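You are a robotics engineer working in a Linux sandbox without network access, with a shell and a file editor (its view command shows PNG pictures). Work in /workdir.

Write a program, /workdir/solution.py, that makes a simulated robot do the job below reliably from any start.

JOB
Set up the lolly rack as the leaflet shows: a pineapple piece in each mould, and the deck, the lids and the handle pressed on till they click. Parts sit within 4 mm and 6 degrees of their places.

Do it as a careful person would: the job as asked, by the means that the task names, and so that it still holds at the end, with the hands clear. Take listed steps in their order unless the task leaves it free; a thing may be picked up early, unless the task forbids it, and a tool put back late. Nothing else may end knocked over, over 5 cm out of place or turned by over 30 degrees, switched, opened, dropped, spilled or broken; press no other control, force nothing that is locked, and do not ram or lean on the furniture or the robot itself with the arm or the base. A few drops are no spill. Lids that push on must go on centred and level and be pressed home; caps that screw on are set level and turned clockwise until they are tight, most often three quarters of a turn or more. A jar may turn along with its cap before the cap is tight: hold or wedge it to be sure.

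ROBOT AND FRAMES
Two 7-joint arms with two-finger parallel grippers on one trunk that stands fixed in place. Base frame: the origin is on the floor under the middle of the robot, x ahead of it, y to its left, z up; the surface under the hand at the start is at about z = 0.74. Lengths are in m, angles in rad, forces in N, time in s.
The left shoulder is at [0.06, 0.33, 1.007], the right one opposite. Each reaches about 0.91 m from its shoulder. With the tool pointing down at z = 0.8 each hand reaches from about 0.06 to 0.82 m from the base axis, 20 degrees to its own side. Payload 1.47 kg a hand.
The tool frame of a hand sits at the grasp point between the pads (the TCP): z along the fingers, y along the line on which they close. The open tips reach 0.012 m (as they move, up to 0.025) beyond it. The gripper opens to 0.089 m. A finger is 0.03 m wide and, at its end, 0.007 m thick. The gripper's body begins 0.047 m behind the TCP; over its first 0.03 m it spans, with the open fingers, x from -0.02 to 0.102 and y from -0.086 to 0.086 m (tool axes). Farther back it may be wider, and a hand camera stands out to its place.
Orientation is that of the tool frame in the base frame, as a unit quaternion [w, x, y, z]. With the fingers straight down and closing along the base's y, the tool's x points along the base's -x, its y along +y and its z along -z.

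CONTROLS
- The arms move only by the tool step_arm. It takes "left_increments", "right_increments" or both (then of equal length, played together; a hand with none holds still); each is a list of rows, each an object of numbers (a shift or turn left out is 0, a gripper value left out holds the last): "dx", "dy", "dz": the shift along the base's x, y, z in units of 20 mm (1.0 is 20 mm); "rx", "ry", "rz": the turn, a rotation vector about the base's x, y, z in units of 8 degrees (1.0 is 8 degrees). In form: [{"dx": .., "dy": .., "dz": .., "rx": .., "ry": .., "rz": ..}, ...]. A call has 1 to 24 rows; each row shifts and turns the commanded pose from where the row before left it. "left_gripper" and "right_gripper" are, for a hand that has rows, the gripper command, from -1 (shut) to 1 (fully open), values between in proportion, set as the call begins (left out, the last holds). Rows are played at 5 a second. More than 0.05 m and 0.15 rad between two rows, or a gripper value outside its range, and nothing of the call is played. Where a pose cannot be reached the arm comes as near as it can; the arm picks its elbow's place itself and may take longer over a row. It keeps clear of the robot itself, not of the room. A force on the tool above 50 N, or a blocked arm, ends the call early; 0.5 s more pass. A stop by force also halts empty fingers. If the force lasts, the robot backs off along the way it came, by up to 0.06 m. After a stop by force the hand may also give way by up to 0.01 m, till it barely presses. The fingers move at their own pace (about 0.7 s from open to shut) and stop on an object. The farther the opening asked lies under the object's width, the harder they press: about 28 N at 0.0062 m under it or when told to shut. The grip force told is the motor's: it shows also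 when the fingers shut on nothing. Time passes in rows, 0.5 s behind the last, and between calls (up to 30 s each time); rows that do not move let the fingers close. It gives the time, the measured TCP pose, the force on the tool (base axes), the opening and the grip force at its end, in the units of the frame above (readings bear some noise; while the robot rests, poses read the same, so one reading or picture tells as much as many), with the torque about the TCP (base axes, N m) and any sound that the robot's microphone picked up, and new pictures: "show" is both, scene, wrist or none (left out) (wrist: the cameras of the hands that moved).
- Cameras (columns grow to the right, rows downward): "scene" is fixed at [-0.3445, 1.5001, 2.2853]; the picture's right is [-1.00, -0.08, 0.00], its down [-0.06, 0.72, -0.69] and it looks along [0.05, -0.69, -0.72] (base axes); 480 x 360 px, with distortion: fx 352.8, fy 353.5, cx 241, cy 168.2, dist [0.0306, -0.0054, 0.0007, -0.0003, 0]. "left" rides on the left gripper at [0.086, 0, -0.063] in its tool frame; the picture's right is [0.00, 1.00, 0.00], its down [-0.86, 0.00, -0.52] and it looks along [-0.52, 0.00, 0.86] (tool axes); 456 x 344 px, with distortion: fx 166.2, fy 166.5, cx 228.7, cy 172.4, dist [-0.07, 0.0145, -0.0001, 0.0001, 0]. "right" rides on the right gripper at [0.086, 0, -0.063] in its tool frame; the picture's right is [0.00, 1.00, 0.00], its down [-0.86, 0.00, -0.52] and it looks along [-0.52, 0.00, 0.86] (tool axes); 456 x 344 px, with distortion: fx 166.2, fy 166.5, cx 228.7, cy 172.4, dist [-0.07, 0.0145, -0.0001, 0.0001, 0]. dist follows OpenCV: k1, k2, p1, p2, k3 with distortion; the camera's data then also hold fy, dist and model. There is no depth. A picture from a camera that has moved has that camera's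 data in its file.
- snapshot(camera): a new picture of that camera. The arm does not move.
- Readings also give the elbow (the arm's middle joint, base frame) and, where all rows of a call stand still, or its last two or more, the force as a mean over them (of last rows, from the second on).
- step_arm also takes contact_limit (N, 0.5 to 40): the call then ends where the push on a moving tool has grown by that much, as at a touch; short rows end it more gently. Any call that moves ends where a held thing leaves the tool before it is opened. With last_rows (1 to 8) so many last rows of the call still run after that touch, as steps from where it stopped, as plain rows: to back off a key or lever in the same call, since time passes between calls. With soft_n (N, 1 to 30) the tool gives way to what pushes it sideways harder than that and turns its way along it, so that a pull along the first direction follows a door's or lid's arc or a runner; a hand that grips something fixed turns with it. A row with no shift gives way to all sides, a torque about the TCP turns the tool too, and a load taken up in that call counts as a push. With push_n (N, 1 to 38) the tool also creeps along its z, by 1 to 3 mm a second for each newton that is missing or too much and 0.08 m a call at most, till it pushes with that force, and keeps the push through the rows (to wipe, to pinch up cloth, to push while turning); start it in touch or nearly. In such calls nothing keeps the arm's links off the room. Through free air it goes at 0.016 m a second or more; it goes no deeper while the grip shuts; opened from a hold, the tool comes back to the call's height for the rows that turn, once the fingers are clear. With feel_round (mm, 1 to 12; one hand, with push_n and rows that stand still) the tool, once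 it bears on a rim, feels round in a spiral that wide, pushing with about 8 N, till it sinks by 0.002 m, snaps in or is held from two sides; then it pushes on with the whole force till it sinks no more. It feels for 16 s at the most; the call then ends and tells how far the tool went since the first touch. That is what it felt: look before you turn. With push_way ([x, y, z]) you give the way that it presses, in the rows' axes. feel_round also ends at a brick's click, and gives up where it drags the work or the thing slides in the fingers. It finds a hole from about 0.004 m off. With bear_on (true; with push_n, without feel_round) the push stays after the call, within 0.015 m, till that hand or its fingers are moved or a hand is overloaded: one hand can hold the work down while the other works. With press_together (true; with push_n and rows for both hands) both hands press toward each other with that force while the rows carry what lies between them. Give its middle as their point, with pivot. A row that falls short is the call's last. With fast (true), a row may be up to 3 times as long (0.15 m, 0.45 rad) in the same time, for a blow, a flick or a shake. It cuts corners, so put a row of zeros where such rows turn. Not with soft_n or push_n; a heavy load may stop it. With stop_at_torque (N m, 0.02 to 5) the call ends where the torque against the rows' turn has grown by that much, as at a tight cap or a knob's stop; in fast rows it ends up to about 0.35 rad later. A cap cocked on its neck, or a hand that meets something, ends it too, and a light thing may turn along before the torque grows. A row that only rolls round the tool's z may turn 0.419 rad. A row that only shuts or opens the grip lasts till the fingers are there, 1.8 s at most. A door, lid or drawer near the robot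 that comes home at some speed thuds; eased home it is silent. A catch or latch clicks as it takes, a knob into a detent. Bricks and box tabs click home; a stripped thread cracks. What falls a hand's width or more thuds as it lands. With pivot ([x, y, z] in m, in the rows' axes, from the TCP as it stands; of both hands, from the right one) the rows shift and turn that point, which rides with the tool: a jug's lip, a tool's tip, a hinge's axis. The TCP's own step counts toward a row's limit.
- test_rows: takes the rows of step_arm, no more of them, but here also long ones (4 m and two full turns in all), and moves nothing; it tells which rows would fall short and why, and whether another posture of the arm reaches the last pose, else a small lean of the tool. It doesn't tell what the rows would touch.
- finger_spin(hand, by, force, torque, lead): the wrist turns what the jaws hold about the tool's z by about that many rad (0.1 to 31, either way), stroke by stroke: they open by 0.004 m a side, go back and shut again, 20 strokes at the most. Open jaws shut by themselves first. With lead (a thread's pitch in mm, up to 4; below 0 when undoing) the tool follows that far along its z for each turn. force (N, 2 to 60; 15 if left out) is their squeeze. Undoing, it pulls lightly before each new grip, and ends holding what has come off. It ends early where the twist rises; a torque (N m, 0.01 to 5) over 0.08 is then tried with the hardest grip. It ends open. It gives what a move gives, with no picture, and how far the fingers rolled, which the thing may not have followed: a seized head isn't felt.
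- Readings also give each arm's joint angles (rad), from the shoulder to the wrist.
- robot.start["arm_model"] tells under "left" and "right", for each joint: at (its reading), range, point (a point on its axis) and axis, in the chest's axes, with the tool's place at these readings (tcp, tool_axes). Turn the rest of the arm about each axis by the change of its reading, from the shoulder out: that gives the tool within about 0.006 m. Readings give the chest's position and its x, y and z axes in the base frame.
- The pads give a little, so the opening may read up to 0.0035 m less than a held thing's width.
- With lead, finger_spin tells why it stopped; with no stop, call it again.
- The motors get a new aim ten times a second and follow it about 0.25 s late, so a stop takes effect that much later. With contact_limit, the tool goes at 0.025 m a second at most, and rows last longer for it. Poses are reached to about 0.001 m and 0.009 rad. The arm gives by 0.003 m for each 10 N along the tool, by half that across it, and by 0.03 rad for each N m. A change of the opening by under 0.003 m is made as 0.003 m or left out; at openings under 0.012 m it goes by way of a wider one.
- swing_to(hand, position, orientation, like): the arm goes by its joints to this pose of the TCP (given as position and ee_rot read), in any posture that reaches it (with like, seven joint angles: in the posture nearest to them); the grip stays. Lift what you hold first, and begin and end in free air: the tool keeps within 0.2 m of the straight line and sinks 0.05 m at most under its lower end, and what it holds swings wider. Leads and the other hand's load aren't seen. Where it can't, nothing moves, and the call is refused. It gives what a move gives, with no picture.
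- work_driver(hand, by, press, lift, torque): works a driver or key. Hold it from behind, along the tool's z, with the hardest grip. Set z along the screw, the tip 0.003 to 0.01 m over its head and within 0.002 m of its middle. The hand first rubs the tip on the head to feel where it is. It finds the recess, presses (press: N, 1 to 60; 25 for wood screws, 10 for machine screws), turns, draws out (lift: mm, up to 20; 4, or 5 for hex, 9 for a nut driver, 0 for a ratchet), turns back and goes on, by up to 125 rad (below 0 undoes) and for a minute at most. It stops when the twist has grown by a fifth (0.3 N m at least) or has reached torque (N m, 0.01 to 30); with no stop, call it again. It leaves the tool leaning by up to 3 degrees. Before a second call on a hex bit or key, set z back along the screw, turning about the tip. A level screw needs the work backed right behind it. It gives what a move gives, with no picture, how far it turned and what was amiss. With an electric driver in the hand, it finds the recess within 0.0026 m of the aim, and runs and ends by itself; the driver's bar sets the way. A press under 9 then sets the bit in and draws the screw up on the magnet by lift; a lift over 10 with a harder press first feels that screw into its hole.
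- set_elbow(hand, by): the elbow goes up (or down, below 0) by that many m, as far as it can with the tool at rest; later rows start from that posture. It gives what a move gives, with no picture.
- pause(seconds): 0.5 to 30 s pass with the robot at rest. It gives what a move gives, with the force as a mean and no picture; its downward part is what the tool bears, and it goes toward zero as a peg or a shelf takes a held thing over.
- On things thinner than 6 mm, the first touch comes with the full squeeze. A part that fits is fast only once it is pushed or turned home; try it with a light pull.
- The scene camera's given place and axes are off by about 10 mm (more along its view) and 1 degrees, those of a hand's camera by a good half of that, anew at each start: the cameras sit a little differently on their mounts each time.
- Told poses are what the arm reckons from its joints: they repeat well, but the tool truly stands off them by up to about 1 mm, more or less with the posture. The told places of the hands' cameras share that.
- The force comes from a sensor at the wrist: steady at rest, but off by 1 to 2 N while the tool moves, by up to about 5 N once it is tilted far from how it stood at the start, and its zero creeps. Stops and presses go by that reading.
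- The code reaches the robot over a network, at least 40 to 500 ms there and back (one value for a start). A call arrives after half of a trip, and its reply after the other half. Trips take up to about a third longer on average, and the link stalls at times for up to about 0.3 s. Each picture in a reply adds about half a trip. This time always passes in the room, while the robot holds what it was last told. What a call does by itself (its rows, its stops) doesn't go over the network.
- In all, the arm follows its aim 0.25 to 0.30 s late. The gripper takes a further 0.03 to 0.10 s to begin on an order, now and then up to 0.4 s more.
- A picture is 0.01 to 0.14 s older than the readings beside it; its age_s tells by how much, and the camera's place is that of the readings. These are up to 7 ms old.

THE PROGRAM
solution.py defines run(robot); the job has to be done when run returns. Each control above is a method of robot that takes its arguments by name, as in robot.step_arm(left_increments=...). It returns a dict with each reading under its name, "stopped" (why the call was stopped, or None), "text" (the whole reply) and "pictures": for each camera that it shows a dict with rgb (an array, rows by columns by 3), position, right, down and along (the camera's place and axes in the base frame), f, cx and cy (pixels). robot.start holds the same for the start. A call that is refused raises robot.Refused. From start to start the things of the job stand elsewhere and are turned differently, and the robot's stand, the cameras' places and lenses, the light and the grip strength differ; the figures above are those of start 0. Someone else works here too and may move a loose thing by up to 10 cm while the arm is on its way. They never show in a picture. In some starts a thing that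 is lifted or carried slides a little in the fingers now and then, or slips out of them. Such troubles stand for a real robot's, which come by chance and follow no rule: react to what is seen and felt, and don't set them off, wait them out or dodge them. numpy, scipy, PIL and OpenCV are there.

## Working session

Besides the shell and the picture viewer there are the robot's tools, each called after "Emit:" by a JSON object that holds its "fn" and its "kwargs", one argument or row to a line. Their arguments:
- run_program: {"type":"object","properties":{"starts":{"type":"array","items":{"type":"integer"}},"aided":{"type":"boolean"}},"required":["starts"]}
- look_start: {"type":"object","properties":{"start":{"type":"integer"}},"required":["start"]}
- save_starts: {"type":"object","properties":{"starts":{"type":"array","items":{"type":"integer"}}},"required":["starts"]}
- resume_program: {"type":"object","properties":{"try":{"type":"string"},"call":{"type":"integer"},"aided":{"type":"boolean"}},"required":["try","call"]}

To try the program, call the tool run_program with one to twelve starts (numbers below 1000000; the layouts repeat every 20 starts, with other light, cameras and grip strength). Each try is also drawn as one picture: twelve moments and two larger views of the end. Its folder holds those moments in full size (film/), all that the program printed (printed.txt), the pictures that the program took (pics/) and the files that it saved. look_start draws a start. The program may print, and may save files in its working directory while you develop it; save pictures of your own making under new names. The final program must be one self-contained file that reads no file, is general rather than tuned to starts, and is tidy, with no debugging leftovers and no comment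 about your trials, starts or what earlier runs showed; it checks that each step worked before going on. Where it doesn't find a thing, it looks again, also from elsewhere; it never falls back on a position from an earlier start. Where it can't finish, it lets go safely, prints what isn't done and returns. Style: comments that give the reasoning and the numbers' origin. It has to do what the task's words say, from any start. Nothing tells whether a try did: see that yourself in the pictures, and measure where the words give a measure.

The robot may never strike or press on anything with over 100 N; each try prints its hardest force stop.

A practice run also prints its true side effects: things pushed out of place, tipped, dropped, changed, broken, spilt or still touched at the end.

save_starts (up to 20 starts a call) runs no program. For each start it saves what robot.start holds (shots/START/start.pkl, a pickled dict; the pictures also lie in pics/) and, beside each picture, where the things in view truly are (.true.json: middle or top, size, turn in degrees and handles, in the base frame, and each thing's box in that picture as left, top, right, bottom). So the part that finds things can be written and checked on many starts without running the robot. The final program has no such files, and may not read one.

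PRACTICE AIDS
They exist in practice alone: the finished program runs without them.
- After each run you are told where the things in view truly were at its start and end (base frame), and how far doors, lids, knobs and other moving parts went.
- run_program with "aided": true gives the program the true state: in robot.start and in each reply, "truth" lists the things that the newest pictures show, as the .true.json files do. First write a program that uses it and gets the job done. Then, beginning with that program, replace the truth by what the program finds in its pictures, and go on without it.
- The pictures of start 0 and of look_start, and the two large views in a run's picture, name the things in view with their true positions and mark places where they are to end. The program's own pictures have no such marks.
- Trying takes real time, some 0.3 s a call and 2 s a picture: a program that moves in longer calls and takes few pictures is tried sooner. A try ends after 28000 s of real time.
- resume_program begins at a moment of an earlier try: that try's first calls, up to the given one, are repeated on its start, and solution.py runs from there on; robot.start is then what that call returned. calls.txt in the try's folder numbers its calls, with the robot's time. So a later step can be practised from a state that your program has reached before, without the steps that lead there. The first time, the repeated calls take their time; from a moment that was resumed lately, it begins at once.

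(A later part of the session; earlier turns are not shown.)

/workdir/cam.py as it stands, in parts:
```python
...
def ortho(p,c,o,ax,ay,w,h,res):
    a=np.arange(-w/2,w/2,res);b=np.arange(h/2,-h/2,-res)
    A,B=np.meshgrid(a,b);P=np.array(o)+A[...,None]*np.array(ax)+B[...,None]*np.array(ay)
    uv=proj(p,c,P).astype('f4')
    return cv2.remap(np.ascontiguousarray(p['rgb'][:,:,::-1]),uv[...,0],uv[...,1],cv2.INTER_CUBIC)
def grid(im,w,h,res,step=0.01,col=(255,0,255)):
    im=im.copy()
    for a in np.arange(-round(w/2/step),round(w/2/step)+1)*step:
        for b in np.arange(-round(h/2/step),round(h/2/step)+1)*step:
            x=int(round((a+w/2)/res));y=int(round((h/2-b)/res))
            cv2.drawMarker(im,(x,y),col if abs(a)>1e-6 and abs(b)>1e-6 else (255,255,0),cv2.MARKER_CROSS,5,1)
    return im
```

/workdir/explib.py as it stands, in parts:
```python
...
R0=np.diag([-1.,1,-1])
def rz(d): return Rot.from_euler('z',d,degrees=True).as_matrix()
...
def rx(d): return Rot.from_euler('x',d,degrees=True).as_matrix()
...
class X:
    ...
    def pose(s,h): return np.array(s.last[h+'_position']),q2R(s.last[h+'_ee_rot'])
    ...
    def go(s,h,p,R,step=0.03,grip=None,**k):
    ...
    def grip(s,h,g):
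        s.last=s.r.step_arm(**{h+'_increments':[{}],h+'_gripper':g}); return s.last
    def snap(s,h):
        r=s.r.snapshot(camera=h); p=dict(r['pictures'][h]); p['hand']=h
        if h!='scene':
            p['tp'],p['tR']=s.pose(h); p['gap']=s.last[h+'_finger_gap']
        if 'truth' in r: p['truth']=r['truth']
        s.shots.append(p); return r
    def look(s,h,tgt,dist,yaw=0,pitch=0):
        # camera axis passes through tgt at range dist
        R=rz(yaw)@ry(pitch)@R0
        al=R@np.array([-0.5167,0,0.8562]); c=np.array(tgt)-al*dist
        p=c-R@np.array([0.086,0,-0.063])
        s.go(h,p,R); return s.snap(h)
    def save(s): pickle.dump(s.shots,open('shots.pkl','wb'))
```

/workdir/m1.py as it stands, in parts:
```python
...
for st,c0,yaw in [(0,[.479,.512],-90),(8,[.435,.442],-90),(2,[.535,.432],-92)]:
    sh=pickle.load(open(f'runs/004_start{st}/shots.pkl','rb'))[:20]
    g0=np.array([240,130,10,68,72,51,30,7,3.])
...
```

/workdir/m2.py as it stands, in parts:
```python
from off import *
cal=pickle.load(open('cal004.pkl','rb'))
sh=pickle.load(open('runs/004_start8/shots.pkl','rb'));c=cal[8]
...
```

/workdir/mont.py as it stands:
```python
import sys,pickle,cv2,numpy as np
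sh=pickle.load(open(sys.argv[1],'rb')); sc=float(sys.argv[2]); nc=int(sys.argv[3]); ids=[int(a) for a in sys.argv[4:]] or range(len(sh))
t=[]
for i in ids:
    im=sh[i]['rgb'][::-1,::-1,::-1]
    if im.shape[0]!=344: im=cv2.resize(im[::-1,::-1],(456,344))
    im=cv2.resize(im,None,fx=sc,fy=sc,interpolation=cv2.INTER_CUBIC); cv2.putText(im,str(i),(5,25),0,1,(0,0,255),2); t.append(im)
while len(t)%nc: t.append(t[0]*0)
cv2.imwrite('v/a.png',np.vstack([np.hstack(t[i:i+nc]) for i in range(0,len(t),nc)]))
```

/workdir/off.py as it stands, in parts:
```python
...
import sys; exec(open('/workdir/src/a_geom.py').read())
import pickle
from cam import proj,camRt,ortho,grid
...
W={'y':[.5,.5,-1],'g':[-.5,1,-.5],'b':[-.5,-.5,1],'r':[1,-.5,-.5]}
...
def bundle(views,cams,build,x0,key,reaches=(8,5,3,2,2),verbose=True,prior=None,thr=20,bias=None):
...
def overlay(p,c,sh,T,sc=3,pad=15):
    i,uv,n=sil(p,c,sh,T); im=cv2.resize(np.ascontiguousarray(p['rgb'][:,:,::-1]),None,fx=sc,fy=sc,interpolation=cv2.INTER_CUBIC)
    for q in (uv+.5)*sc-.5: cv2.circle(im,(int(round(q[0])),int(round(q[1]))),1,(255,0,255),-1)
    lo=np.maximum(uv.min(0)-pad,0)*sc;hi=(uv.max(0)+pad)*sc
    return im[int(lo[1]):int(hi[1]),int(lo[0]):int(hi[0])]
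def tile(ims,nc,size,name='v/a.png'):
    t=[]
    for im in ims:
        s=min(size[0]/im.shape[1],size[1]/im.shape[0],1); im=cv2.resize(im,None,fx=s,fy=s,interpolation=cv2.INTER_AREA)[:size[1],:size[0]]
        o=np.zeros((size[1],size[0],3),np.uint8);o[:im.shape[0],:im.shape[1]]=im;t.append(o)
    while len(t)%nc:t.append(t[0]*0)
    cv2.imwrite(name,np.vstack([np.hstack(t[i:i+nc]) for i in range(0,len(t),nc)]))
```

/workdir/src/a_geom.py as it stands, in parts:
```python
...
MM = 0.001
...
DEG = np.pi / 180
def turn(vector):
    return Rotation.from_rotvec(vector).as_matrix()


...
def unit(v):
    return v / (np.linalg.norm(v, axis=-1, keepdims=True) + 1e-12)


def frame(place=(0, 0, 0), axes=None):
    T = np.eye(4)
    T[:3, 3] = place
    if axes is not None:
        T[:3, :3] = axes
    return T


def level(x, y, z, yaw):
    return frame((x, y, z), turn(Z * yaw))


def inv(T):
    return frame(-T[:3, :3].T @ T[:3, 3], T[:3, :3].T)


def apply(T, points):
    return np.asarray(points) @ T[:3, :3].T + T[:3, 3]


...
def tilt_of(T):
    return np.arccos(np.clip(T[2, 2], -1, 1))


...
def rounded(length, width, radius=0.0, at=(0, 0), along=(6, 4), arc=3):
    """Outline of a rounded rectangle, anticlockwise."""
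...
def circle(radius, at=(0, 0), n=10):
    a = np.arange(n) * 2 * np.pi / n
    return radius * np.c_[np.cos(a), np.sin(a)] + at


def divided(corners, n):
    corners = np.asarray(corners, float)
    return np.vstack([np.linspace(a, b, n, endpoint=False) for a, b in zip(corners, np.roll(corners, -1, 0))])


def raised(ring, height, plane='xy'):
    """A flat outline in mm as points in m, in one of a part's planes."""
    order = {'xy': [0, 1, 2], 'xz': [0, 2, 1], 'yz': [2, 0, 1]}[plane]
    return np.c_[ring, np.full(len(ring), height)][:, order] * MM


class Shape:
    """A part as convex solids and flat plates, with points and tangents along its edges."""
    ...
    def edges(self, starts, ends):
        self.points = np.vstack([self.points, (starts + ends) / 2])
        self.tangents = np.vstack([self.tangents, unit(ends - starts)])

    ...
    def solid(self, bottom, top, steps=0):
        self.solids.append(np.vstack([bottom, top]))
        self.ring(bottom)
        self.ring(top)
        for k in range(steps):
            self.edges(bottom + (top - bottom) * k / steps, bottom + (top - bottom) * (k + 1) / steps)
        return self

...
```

View /workdir/v/a.png

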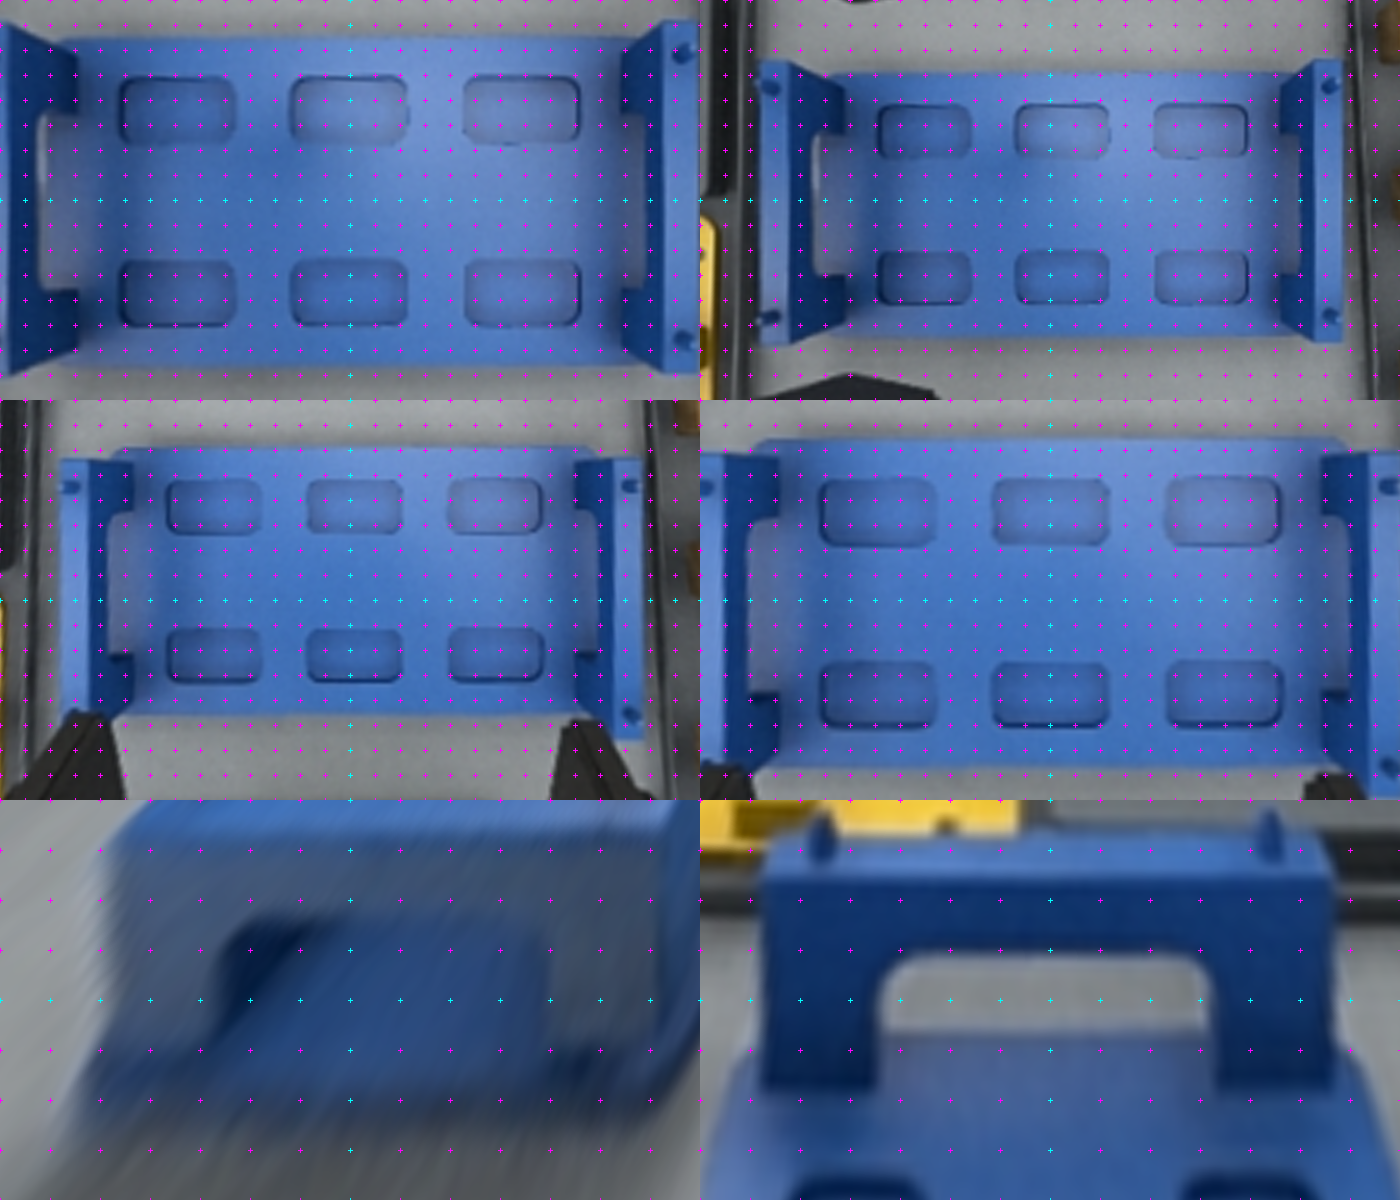

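```bash
cd /workdir; cat > m3.py <<'E'
from off import *
np.set_printoptions(precision=2,suppress=True,linewidth=160)
cal=pickle.load(open('cal004.pkl','rb'))
def base(g):
    t,xi,xo,hw,top,wy,wz=g
    s=Shape().solid(raised(rounded(240,130,10,along=(24,12)),0),raised(rounded(240,130,10,along=(24,12)),t))
    for i in(-1,1):
        for y0,y1,z0 in[(-hw,-wy,t),(wy,hw,t),(-hw,hw,wz)]:
            r=divided([(i*xi,y0),(i*xo,y0),(i*xo,y1),(i*xi,y1)],[1,4,1,4][1] if z0==t else 8)
            s.solid(raised(r,z0),raised(r,top))
        for j in(-1,1):
            for x in (xi,xo):
              for yy in (hw,wy):
                zz=np.linspace(t,top,7);P=np.c_[np.full(7,i*x),np.full(7,j*yy),zz]*MM;s.edges(P[:-1],P[1:])
            s.solids.append(np.vstack([raised(circle(2.5,(i*112,j*46)),top),raised(circle(1.5,(i*112,j*46)),64)]))
    return s
if __name__=='__main__':
  for st,c0,yaw in [(0,[.547,.223],-88),(8,[.509,.149],-89),(2,[.606,.134],-93)]:
    sh=pickle.load(open(f'runs/004_start{st}/shots.pkl','rb'))[:20]
    g0=np.array([10,105.5,117.5,56,54,34,40.])
    def mk(x,geo):
        T=frame(np.r_[c0,.74]+x[:3]*MM,turn(x[3:6]*DEG)@turn(Z*yaw*DEG))
        return [(base(g0+x[6:13]*geo),T)]*len(sh),[cal[st]]*len(sh)
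    x,_=bundle(sh,None,lambda x:mk(x,0),np.zeros(14),'b',(4,3),prior=lambda x:x*.01)
    x,_=bundle(sh,None,lambda x:mk(x,1),x,'b',(2,2),prior=lambda x:x*.01,bias=13)
    print(st,x[:6],g0+x[6:13],x[13])
E
OMP_NUM_THREADS=1 python3 m3.py
cat > e3.py <<'E'
def run(robot):
    x=X(robot)
    b=np.array([0.547,0.223,0.772])
    x.go('left',[0.40,0.45,1.05],rz(40)@R0)
    for yaw,pitch,dist in [(0,25,.25),(-60,0,.25),(-90,25,.2),(-90,0,.2),(-135,15,.25),(-180,20,.22),(-225,10,.24),(-135,30,.3)]:
        x.look('right',b,dist,yaw,pitch)
    # holder and handle
    for tgt,yaw,pitch,dist in [([.53,-.09,.8],-90,25,.25),([.53,-.09,.8],-180,10,.25),([.66,-.08,.82],-180,0,.22),([.66,-.08,.82],-90,0,.24),([.66,-.08,.82],0,0,.22),([.66,-.08,.82],0,-25,.22),([.53,-.09,.8],0,0,.2)]:
        x.look('right',tgt,dist,yaw,pitch)
    R=rz(-85)@R0
    x.go('right',[0.57,-0.007,0.92],R,grip=-0.3); x.go('right',[0.57,-0.007,0.92],R); x.snap('right')
    x.go('right',[0.57,-0.007,0.838],R,step=0.01,contact_limit=8); x.go('right',[0.57,-0.007,0.838],R);x.snap('right')
    r=x.grip('right',-1); print(r['right_finger_gap'],r['right_grip_force'],r['right_force'])
    r=x.go('right',[0.57,-0.007,0.95],R,step=0.01); print(r['right_finger_gap'],r['right_grip_force'],r['right_force']);x.snap('right')
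    # show to left camera
    P=np.array([0.45,0.05,1.02])
    x.go('right',P,rz(-90)@R0)
    for yaw in (-90,-135,-180,-225,-270):
        x.go('right',P,rz(yaw)@R0);x.go('right',P,rz(yaw)@R0)
        R=rx(-75)@rz(-90+360)@R0 if False else rx(-50)@rz(270)@R0
        if yaw==-90:
            for a in (90,180,270): x.go('left',[0.45,0.35,1.05],rz(a)@R0)
        al=R@np.array([-0.5167,0,0.8562]); c=P+[0,0,-0.035]-al*0.17
        x.go('left',c-R@np.array([0.086,0,-0.063]),R);x.grip('left',1);x.snap('left');x.shots[-1]['other']=x.pose('right')
    x.save()
E
cat explib.py e3.py > solution.py
```

```text
n 2105 mad 0.483
n 2138 mad 0.240
0 [-0.45 -0.67  6.53 -0.04 -0.01  0.37] [  3.3  106.52 117.72  57.36  47.6   35.13  32.59] 0.08965429701721739
n 2070 mad 0.449
n 2135 mad 0.266
8 [-0.42  0.84  4.47  0.05 -0.11  0.21] [  6.44 106.34 117.81  57.57  50.29  34.56  34.8 ] -0.030012059128892602
n 1989 mad 0.469
n 2060 mad 0.228
2 [ 0.49  0.76  3.55  0.01 -0.08  0.51] [  6.88 106.36 117.62  57.44  51.07  34.87  35.39] 0.10934894937888828/workdir/off.py:20: RuntimeWarning: invalid value encountered in cast
  q=((q+.5)*ss).astype(int);return m[np.clip(q[:,1],0,344*ss-1),np.clip(q[:,0],0,456*ss-1)].astype(int)
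```

Emit:
{"fn": "run_program", "kwargs": {
  "starts": [0]
}}

```text
start 0: the program ran to its end; ended at 100 s after 69 calls; force stops 0; side effects: set lid0 is still touched; picture: runs/005_start0/film.png
truly, at the start (base frame, m): lolly rack base middle [0.547, 0.223, 0.772], turned -88.0 degrees; tall lolly mould middle [0.637, 0.594, 0.786], turned -90.0 degrees; pineapple piece middle [0.367, 0.257, 0.752], turned -89.0 degrees; tall lolly mould middle [0.637, 0.512, 0.786], turned -90.0 degrees; pineapple piece middle [0.367, 0.195, 0.752], turned 97.0 degrees; tall lolly mould middle [0.696, 0.548, 0.782], turned 56.0 degrees; pineapple piece middle [0.368, 0.14, 0.752], turned -98.0 degrees; tall lolly mould middle [0.577, 0.594, 0.786], turned -90.0 degrees; pineapple piece middle [0.409, 0.259, 0.752], turned 98.0 degrees; tall lolly mould middle [0.577, 0.512, 0.786], turned -90.0 degrees; pineapple piece middle [0.409, 0.195, 0.752], turned -91.0 degrees; tall lolly mould middle [0.577, 0.43, 0.786], turned -90.0 degrees; pineapple piece middle [0.41, 0.139, 0.752], turned 86.0 degrees; rack deck middle [0.479, 0.512, 0.754], turned -90.0 degrees; stick lid middle [0.57, -0.007, 0.792], turned -85.0 degrees; stick lid middle [0.537, -0.146, 0.763], turned -152.0 degrees
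truly, at the end (base frame, m): lolly rack base middle [0.547, 0.223, 0.772], turned -88.0 degrees; tall lolly mould middle [0.637, 0.594, 0.786], turned -90.0 degrees; pineapple piece middle [0.367, 0.257, 0.752], turned -89.0 degrees; tall lolly mould middle [0.637, 0.512, 0.786], turned -90.0 degrees; pineapple piece middle [0.367, 0.195, 0.752], turned 97.0 degrees; tall lolly mould middle [0.696, 0.548, 0.782], turned 56.0 degrees; pineapple piece middle [0.368, 0.14, 0.752], turned -98.0 degrees; tall lolly mould middle [0.577, 0.594, 0.786], turned -90.0 degrees; tall lolly mould middle [0.577, 0.512, 0.786], turned -90.0 degrees; tall lolly mould middle [0.577, 0.43, 0.786], turned -90.0 degrees; pineapple piece middle [0.41, 0.139, 0.752], turned 86.0 degrees; rack deck middle [0.479, 0.512, 0.754], turned -90.0 degrees; stick lid middle [0.45, 0.05, 0.975], turned 90.0 degrees; stick lid middle [0.536, -0.146, 0.763], turned -152.0 degrees; stick lid middle [0.537, -0.282, 0.761], turned -10.0 degrees; stick lid middle [0.48, -0.014, 0.792], turned -85.0 degrees
err right [0.572 0.223 0.927] [-0.0684 -0.0992  0.0536] 9.3
err right [0.525 0.26  0.923] [-0.0202 -0.1155  0.0469] 51.5
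err right [0.547 0.24  0.88 ] [ 0.     -0.0145 -0.0005] 8.1
err right [0.556 0.214 0.919] [-0.0126  0.0021 -0.0101] 20.3
0.0089 27.7 [0.0, -0.2, 0.2]
0.0089 27.4 [-0.1, -0.2, -0.3]
```

```bash
cd /workdir; cat runs/005_start0/printed.txt | head; python3 mont.py runs/005_start0/shots.pkl 1.0 4 8 9 10 11 12 13 14 15 16 17 18 19 20 21 22
```

```text
err right [0.572 0.223 0.927] [-0.0684 -0.0992  0.0536] 9.3
err right [0.525 0.26  0.923] [-0.0202 -0.1155  0.0469] 51.5
err right [0.547 0.24  0.88 ] [ 0.     -0.0145 -0.0005] 8.1
err right [0.556 0.214 0.919] [-0.0126  0.0021 -0.0101] 20.3
0.0089 27.7 [0.0, -0.2, 0.2]
0.0089 27.4 [-0.1, -0.2, -0.3]
```

View /workdir/v/a.png

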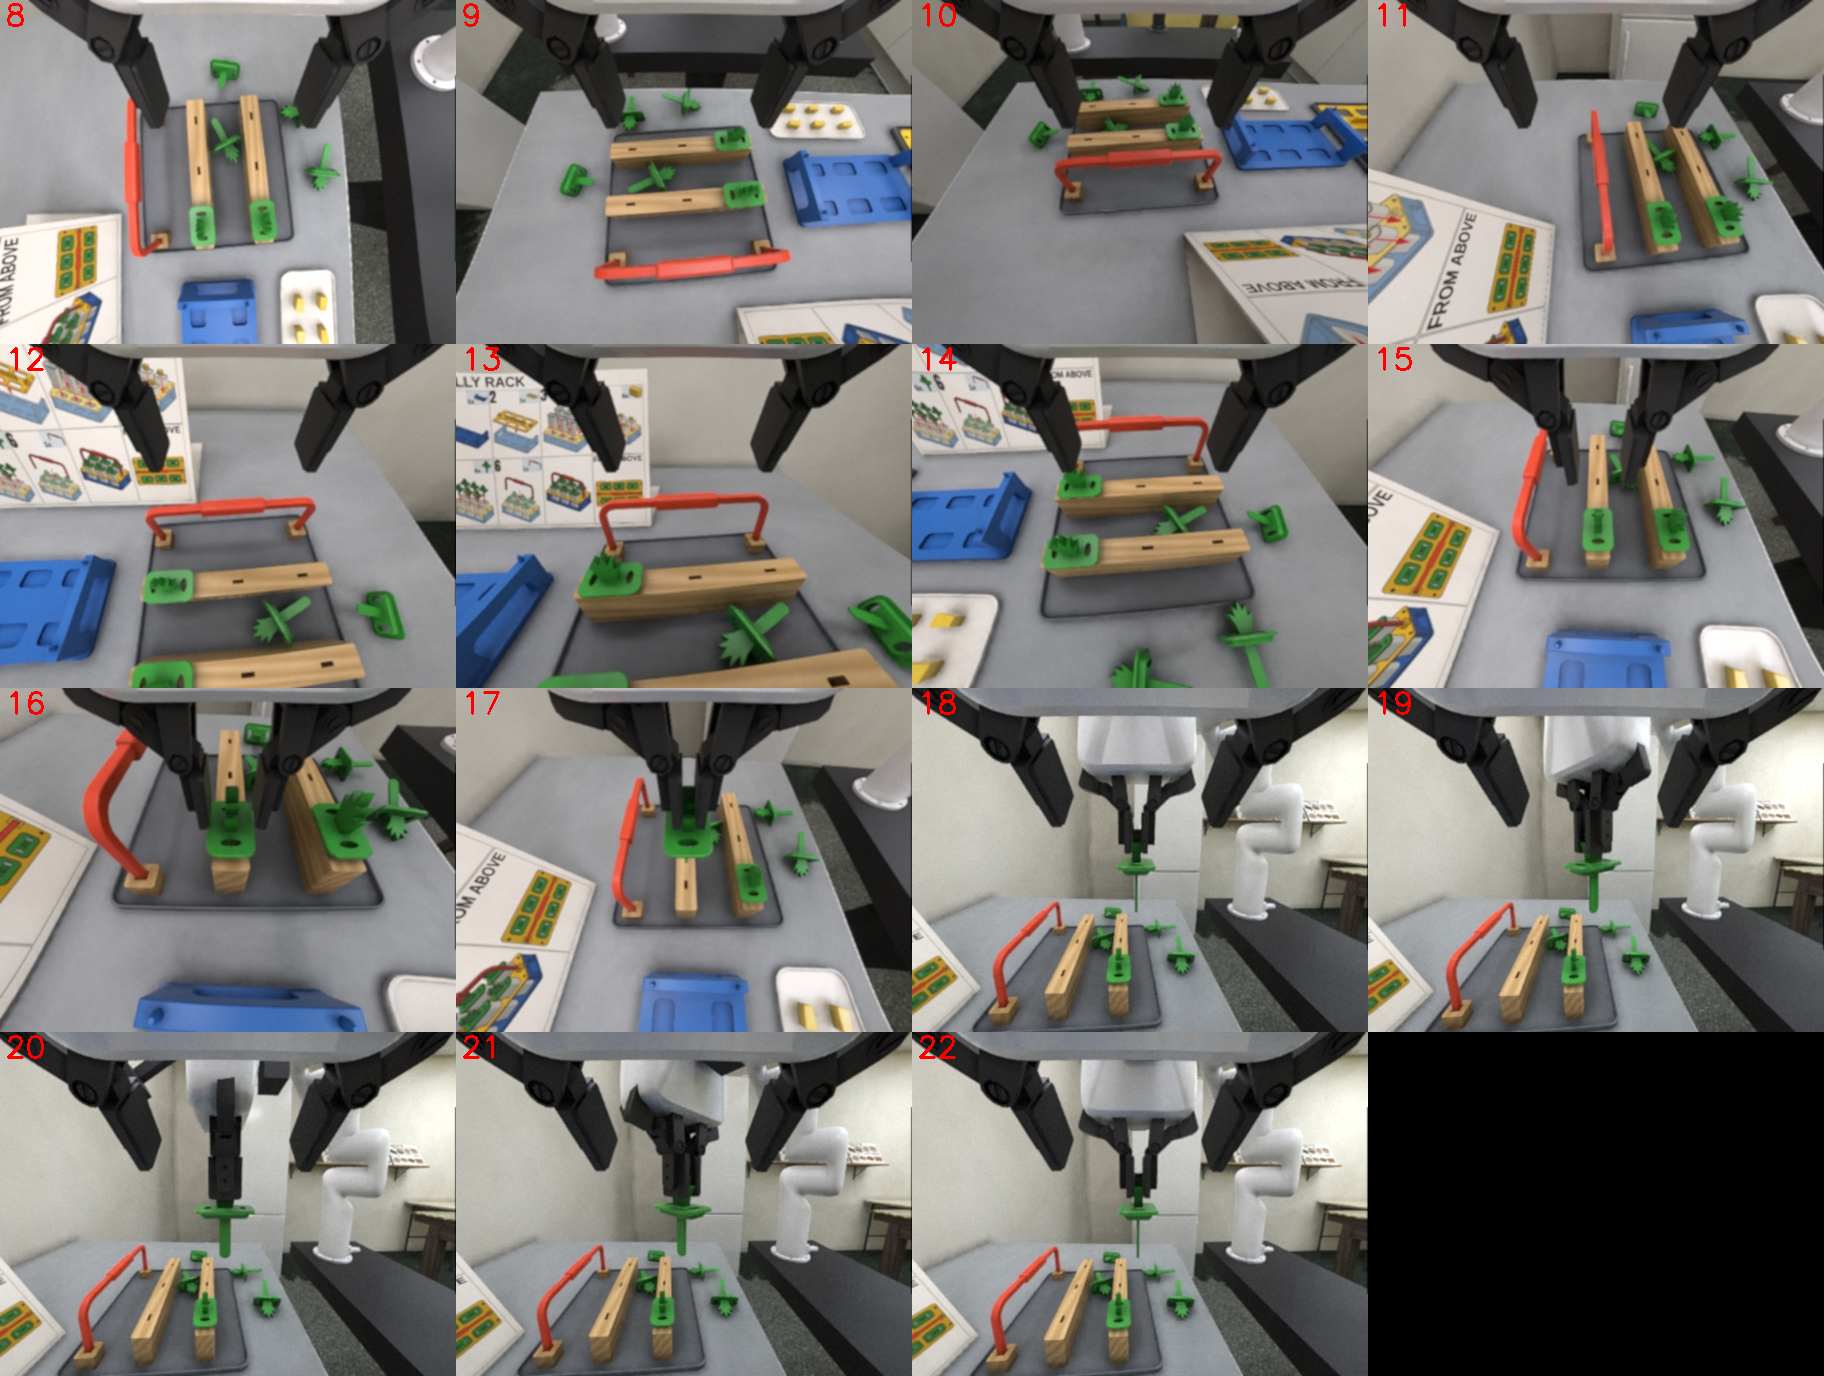

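```bash
cd /workdir
cat > m4.py <<'E'
from off import *
from m3 import base
np.set_printoptions(precision=2,suppress=True,linewidth=160)
cal=pickle.load(open('cal004.pkl','rb'))
A=pickle.load(open('runs/005_start0/shots.pkl','rb'))
sh=A[:8]+[A[9],A[12],A[10]]
B=base([10,106.3,117.7,57.5,54,35,39])
def mk(x):
    c=np.r_[x[6:9]*MM,x[9:12]*DEG,0,-.005,-.005]
    T=frame(np.r_[.547,.223,.74]+x[:3]*MM,turn(x[3:6]*DEG)@turn(Z*-87.6*DEG))
    return [(B,T)]*len(sh),[c]*len(sh)
x,_=bundle(sh,None,mk,np.zeros(12),'b',(8,6,4,3,2,2),prior=lambda x:x*.01);print(x)
c=mk(x)[1][0];cal['r0']=c;pickle.dump(cal,open('cal004.pkl','wb'))
T=level(.525,-.0925,.74,-85*DEG);ax,ay=T[:3,0],T[:3,1]
def O(p,o,a,b,w,h,res=.0005,c=c): return grid(ortho(p,c,apply(T,np.array(o)*MM),a,b,w,h,res),w,h,res)
ims=[O(A[8],[0,0,63],ax,ay,.35,.2),O(A[8],[0,30,5],ax,ay,.42,.36,.0008),O(A[10],[0,135,70],-ax,Z,.28,.16,.0004),O(A[13],[0,135,70],ax,Z,.28,.16,.0004)]
T=frame([.45,.05,.975])
ims+=[np.hstack([O(A[18],[0,0,0],-X,Z,.07,.11,.0002,cal[0]),O(A[20],[0,0,0],-X,Z,.07,.11,.0002,cal[0])])]
B3=pickle.load(open('runs/003_start0/shots.pkl','rb'))
ims+=[cv2.resize(B3[12]['rgb'][150:290,100:320,::-1],None,fx=3.2,fy=3.2,interpolation=cv2.INTER_CUBIC)]
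tile(ims,2,(700,550))
E
OMP_NUM_THREADS=1 python3 m4.py 2>&1 | grep -v -e Warn -e q=
```

```text
n 1464 mad 0.267
[-0.16 -1.1   0.14 -0.01  0.13 -0.06  4.42 -4.16 -1.24  0.14 -0.23  0.14]
```

View /workdir/v/a.png

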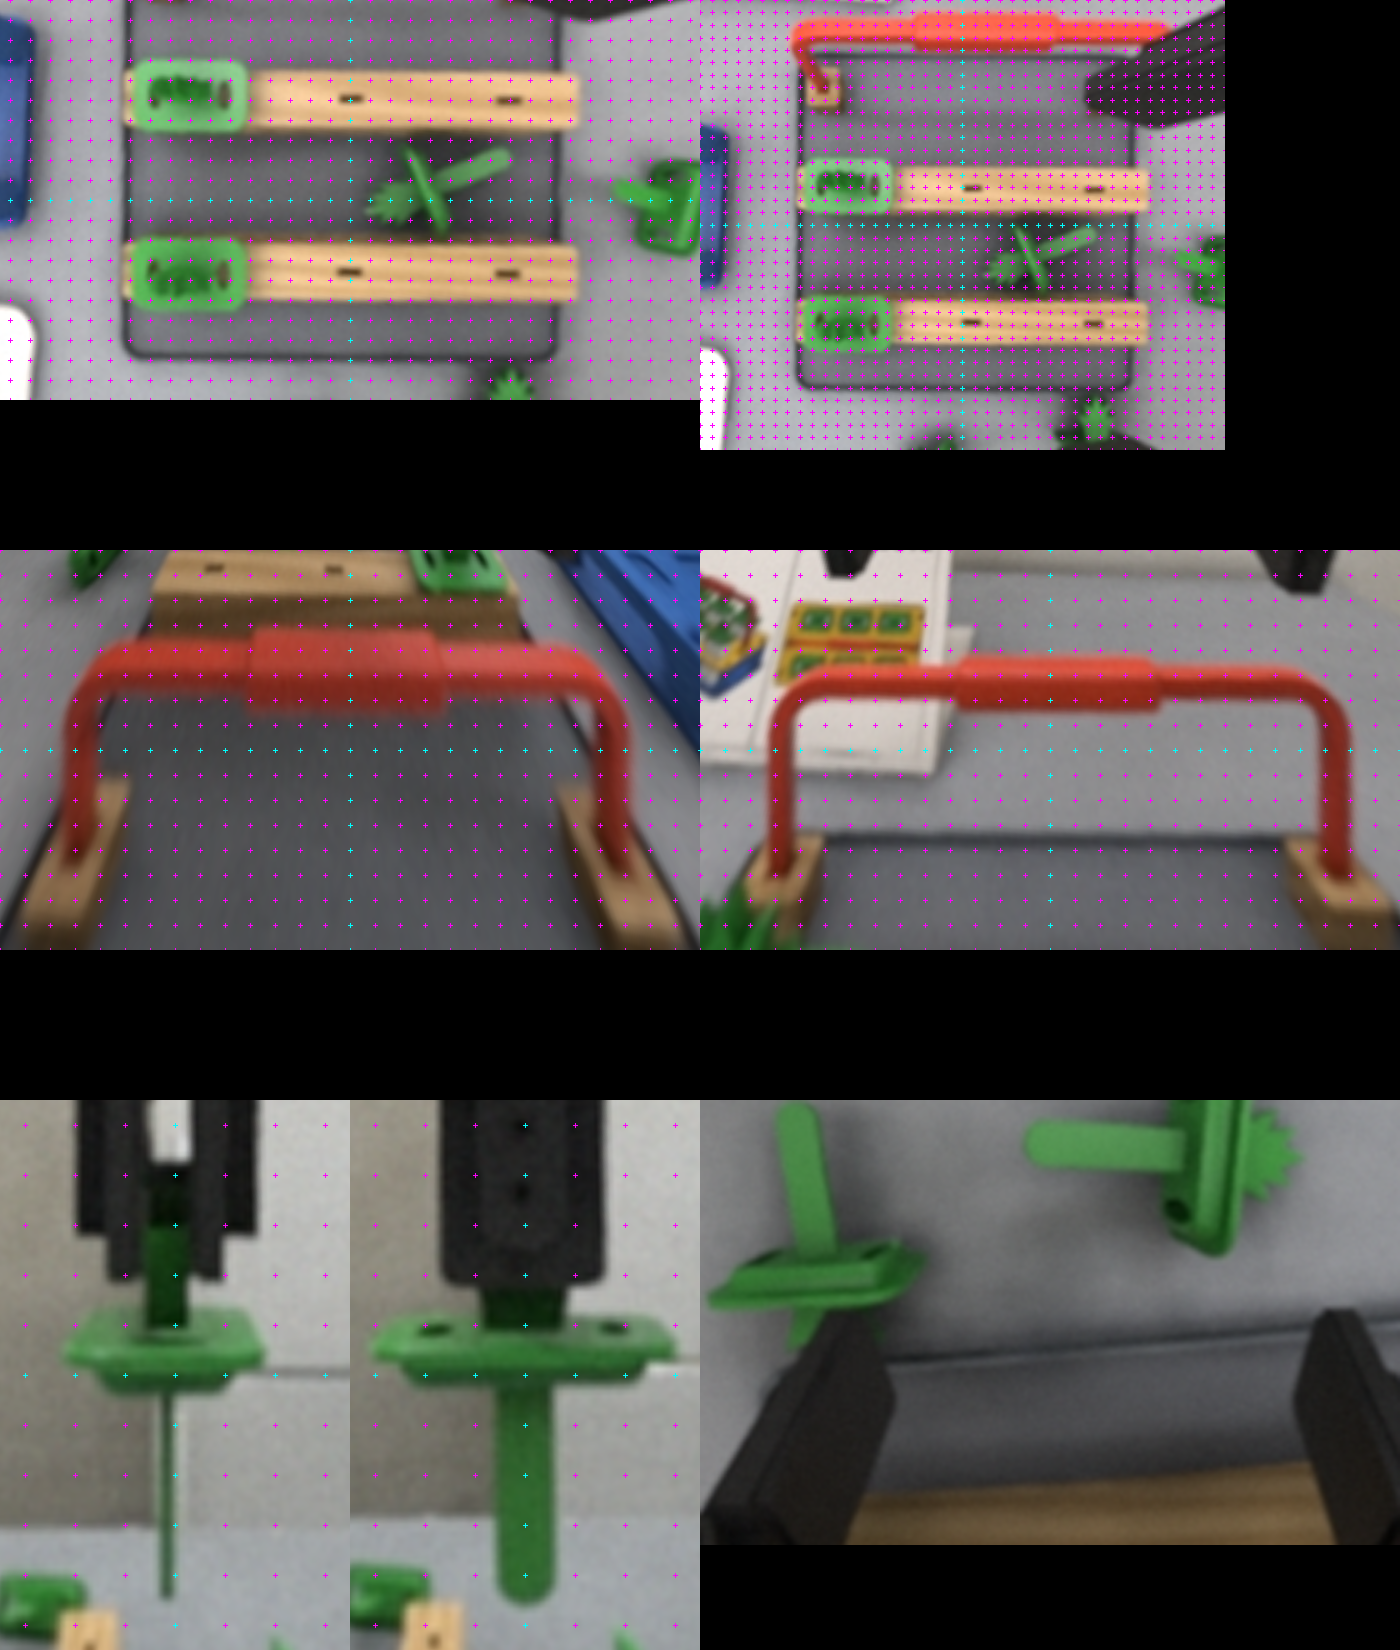

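```bash
cd /workdir; sed -i 's/^import pickle/import pickle,warnings;warnings.filterwarnings("ignore")/' off.py; cat > m5.py <<'E'
from off import *
np.set_printoptions(precision=2,suppress=True,linewidth=160)
cal=pickle.load(open('cal004.pkl','rb'));c=cal['r0']
A=pickle.load(open('runs/005_start0/shots.pkl','rb'));B=pickle.load(open('runs/003_start0/shots.pkl','rb'))
def lid(g):
    tip,sw,st,pd,pl,pw,tap,t,r=g
    s=Shape().solid(raised(rounded(58,36,r),0),raised(rounded(58,36,r),t))
    s.solid(raised(rounded(pl-2*tap,pw-2*tap,5),-pd),raised(rounded(pl,pw,6),0))
    a=np.linspace(np.pi,2*np.pi,7)
    ring=np.vstack([np.c_[np.full(8,-sw/2),np.linspace(-pd,tip+sw/2,9)[:-1]],np.c_[sw/2*np.cos(a),tip+sw/2+sw/2*np.sin(a)],np.c_[np.full(8,sw/2),np.linspace(tip+sw/2,-pd,9)[1:]]])
    s.solid(raised(ring,-st/2,'xz'),raised(ring,st/2,'xz'))
    lf=np.array([(-8,3),(8,3),(15,22),(0,39),(-15,22)])
    s.solids.append(np.vstack([raised(lf,-5,'xz'),raised(lf,5,'xz')]))
    return s
g0=np.array([-48.5,12,2.5,4.5,49,27,1.5,3,8.])
def lie(x,y,az,tilt):
    z=np.array([np.cos(az)*np.sin(tilt),np.sin(az)*np.sin(tilt),np.cos(tilt)]);xx=unit(np.cross(Z,z))
    return frame([x,y,.758],np.c_[xx,np.cross(z,xx),z])
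T0=[lie(.372,-.215,0,72*DEG),lie(.333,-.095,95*DEG,112*DEG),lie(.535,-.142,118*DEG,96*DEG),level(.48,-.014,.7965,-85*DEG),level(.45,.05,.979,-90*DEG),level(.45,.05,.979,-135*DEG),level(.45,.05,.979,180*DEG),level(.45,.05,.979,135*DEG)]
V=[[A[8],A[11],A[14],A[15],A[16],B[10],B[11],B[12],B[13]],[A[8],A[9],A[14],A[15],B[10],B[11],B[12],B[13]],[A[8],A[9],A[12],A[13],A[14],B[10],B[14]],[A[8],A[9],A[11],A[14],A[15],A[16],B[11]],[A[18]],[A[19]],[A[20]],[A[21]]]
for p in A+B:p['dark']=25
def pose(T,x): return frame(T[:3,3]+x[:3]*MM,turn(x[3:6]*DEG)@T[:3,:3])
xs=[]
for k,(T,v) in enumerate(zip(T0,V)):
    cc=c if k<4 else cal[0]; L=lid(g0)
    x,_=bundle(v,None,lambda x:([(L,pose(T,x))]*len(v),[cc]*len(v)),np.zeros(6),'g',(10,8,6,4,3,2),prior=lambda x:x*(.02 if k<4 else .3),thr=12,verbose=False);xs.append(x)
def mk(x):
    L=lid(g0+x[:9]);b=[];cs=[]
    for k,(T,v) in enumerate(zip(T0,V)): b+=[(L,pose(T,x[10+6*k:16+6*k]))]*len(v);cs+=[c if k<4 else cal[0]]*len(v)
    return b,cs
x,_=bundle(sum(V,[]),None,mk,np.r_[np.zeros(10),np.concatenate(xs)],'g',(2,2,2),prior=lambda x:np.r_[x[:34]*.05,x[34:]*.3],thr=12)
print(g0+x[:9])
Ts=[pose(T,x[10+6*k:16+6*k]) for k,T in enumerate(T0)]
for T in Ts: print(T[:3,3]*1000,tilt_of(T)/DEG)
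ims=[]
for k,p,yy in [(0,B[11],5),(0,A[14],5),(2,A[13],5),(2,A[12],5),(1,B[11],5)]:
    T=Ts[k];s=np.sign(T[2,1]);ims.append(grid(ortho(p,c,apply(T,[0,s*yy*MM,.02]),T[:3,0],T[:3,2],.07,.06,.00015),.07,.06,.00015,.005))
T=Ts[3];ims.append(grid(ortho(A[16],c,apply(T,[0,0,.003]),T[:3,0],T[:3,1],.07,.06,.00015),.07,.06,.00015,.005))
tile(ims,3,(467,400))
E
OMP_NUM_THREADS=1 python3 m5.py
```

```text
n 2028 mad 0.300
[-52.3   12.53   0.06   5.73  47.33  28.19   2.34   1.98   9.11]
[ 396.8  -203.29  758.48] 94.23791841557319
[360.11 -89.7  757.38] 112.28161653470006
[ 533.1  -139.65  763.11] 96.26392890960629
[480.76 -15.02 800.05] 0.43294844754305156
[451.58  47.3  981.97] 0.23845300982816542
[448.99  50.34 982.56] 1.3365761690216915
[450.27  47.59 981.22] 0.5586067515523515
[450.06  50.73 982.67] 0.5953138198091158
```

View /workdir/v/a.png

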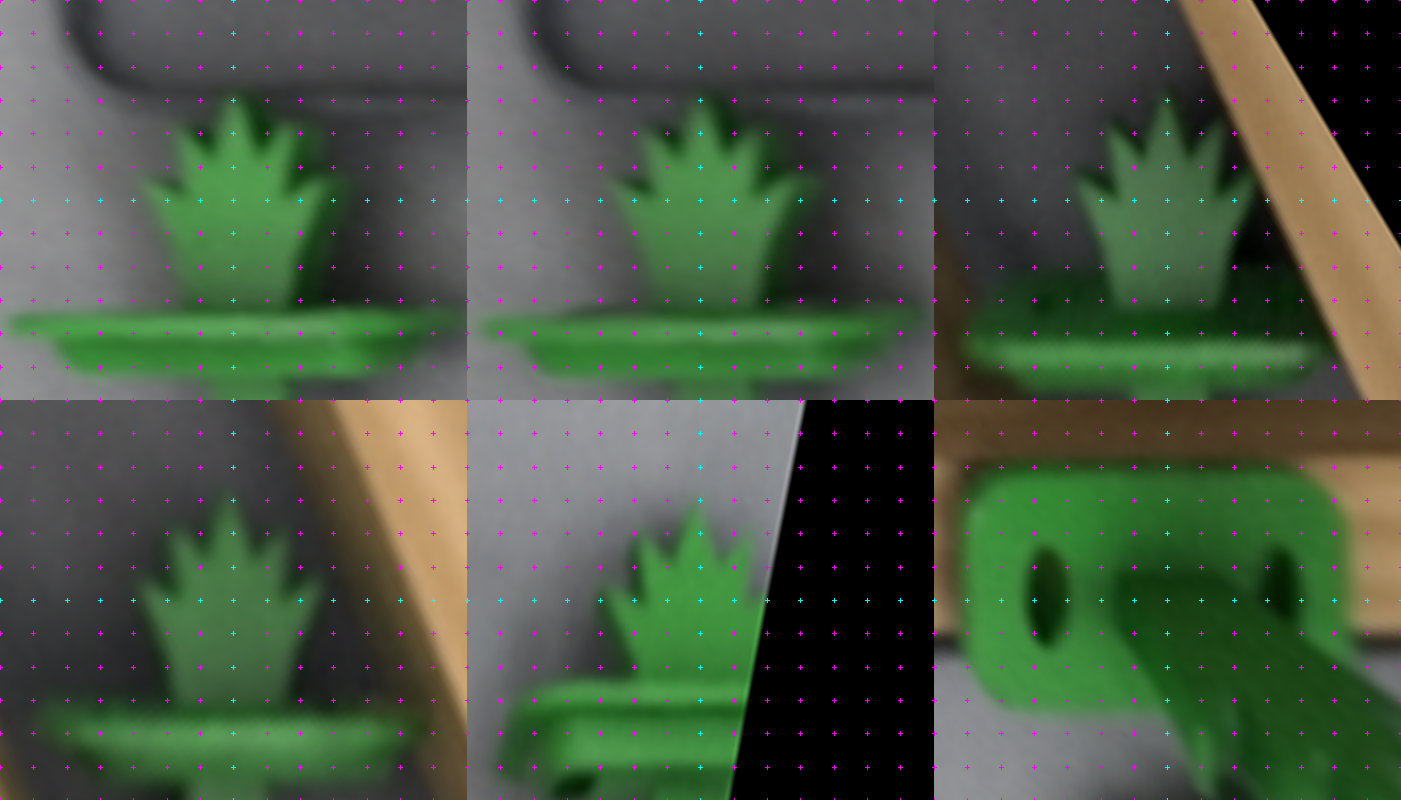

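```bash
cd /workdir
cat > m6.py <<'E'
from off import *
import off
np.set_printoptions(precision=2,suppress=True,linewidth=160)
cal=pickle.load(open('cal004.pkl','rb'));c=cal['r0']
A=pickle.load(open('runs/005_start0/shots.pkl','rb'));B=pickle.load(open('runs/003_start0/shots.pkl','rb'))
def pose(T,x): return frame(T[:3,3]+x[:3]*MM,turn(x[3:6]*DEG)@T[:3,:3])
def handle(g):
    hx,w,d,top,r,sl,sw,s0,s1=g
    s=Shape()
    a=np.linspace(0,np.pi/2,5)
    def path(o): return np.vstack([np.c_[np.full(7,hx+o),np.linspace(25,top-r,8)[:-1]],np.c_[hx-r+(r+o)*np.cos(a),top-r+(r+o)*np.sin(a)],np.c_[np.linspace(hx-r,sl,6)[1:],np.full(5,top+o)]])
    for sx in(1,-1):
        E=[raised(path(o)*[sx,1],y,'xz') for o in(-w/2,w/2) for y in(-d/2,d/2)]
        for e in E:s.edges(e[:-1],e[1:])
        for k in range(len(E[0])-1): s.solids.append(np.vstack([e[k:k+2] for e in E]))
    s.solid(raised(rounded(2*sl,sw,along=(8,2)),s0),raised(rounded(2*sl,sw,along=(8,2)),s1))
    return s
V=[A[8],A[9],A[10],A[11],A[12],A[13],A[15],A[16],A[17],A[18],B[11],B[14]]
cs=[c]*len(V);cs[9]=cal[0]
T=level(.525,-.0925,.74,-85*DEG)@frame([0,.135,0]);g0=np.array([111,9,9,98,22,40,14,90,104.])
off.W['r']=[1,-1.3,.3]
def mk(x,geo): return [(handle(g0+geo*x[6:15]),pose(T,x[:6]*[1,1,0,1,1,1]))]*len(V),cs
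x,_=bundle(V,None,lambda x:mk(x,0),np.zeros(16),'r',(6,4,3),prior=lambda x:x*.05)
x,_=bundle(V,None,lambda x:mk(x,1),x,'r',(3,2,2),prior=lambda x:x*.05)
print(x[:6],g0+x[6:15]);H,TH=mk(x,1)[0][0]
ims=[overlay(V[i],c,H,TH,4) for i in (2,7)]
def holder(g):
    L,w,top,p,bx,by,bw,bt=g;s=Shape()
    for j in(-1,1):
        r=rounded(L,w,at=(0,j*p/2),along=(20,3));s.solid(raised(r,4),raised(r,top))
        for ii in (0,20,23,43):
            P=np.c_[np.tile(r[(ii+23*0)%46],(6,1)),np.linspace(4,top,6)]*MM;s.edges(P[:-1],P[1:])
        r=rounded(bw,bw,at=(j*bx,by),along=(3,3));s.solid(raised(r,4),raised(r,bt))
    return s
off.W['w']=[1,0,-1]
T=level(.525,-.0925,.74,-85*DEG);g0=np.array([234,29,54,90,111,135,22,22.])
def mk(x,geo): return [(holder(g0+geo*x[6:14]),pose(T,x[:6]*[1,1,0,0,0,1]))]*len(V),cs
x,_=bundle(V,None,lambda x:mk(x,0),np.zeros(16),'w',(6,4,3),prior=lambda x:x*.05,thr=12)
x,_=bundle(V,None,lambda x:mk(x,1),x,'w',(3,2,2),prior=lambda x:x*.05,thr=12)
print(x[:6],g0+x[6:14]);S,TS=mk(x,1)[0][0];print((inv(TS)@TH)[:3,3]*1000)
ims.append(grid(ortho(A[8],c,apply(TS,[0,.03,.008]),TS[:3,0],TS[:3,1],.32,.32,.0007),.32,.32,.0007))
D=pickle.load(open('runs/004_start0/shots.pkl','rb'));TD=level(.479,.5115,.744,-90*DEG)
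ims.append(np.vstack([grid(ortho(D[i],cal[0],apply(TD,[.09,0,.022]),TD[:3,0],TD[:3,1],.12,.04,.00018),.12,.04,.00018,.005) for i in(2,5)]))
ims.append(grid(ortho(B[8],cal[0],[.607,.512,.829],-Y,X,.24,.14,.00035),.24,.14,.00035))
ims.append(grid(ortho(B[8],cal[0],[.607,.512,.756],-Y,X,.30,.2,.00045),.30,.2,.00045))
tile(ims,2,(700,460))
E
OMP_NUM_THREADS=1 python3 m6.py
```

```text
n 806 mad 0.615
n 792 mad 0.369
[-2.32 -2.4   0.   -0.08 -0.36 -0.46] [108.69   6.85   9.78  99.38  19.12  38.98  14.86  92.08 105.03]
n 1044 mad 0.691
n 1094 mad 0.456
[ 7.07 -0.43 -0.   -0.    0.   -0.45] [234.49  27.57  54.93  90.12 109.98 124.86  25.29  27.58]
[  0.16 125.48   0.  ]
```

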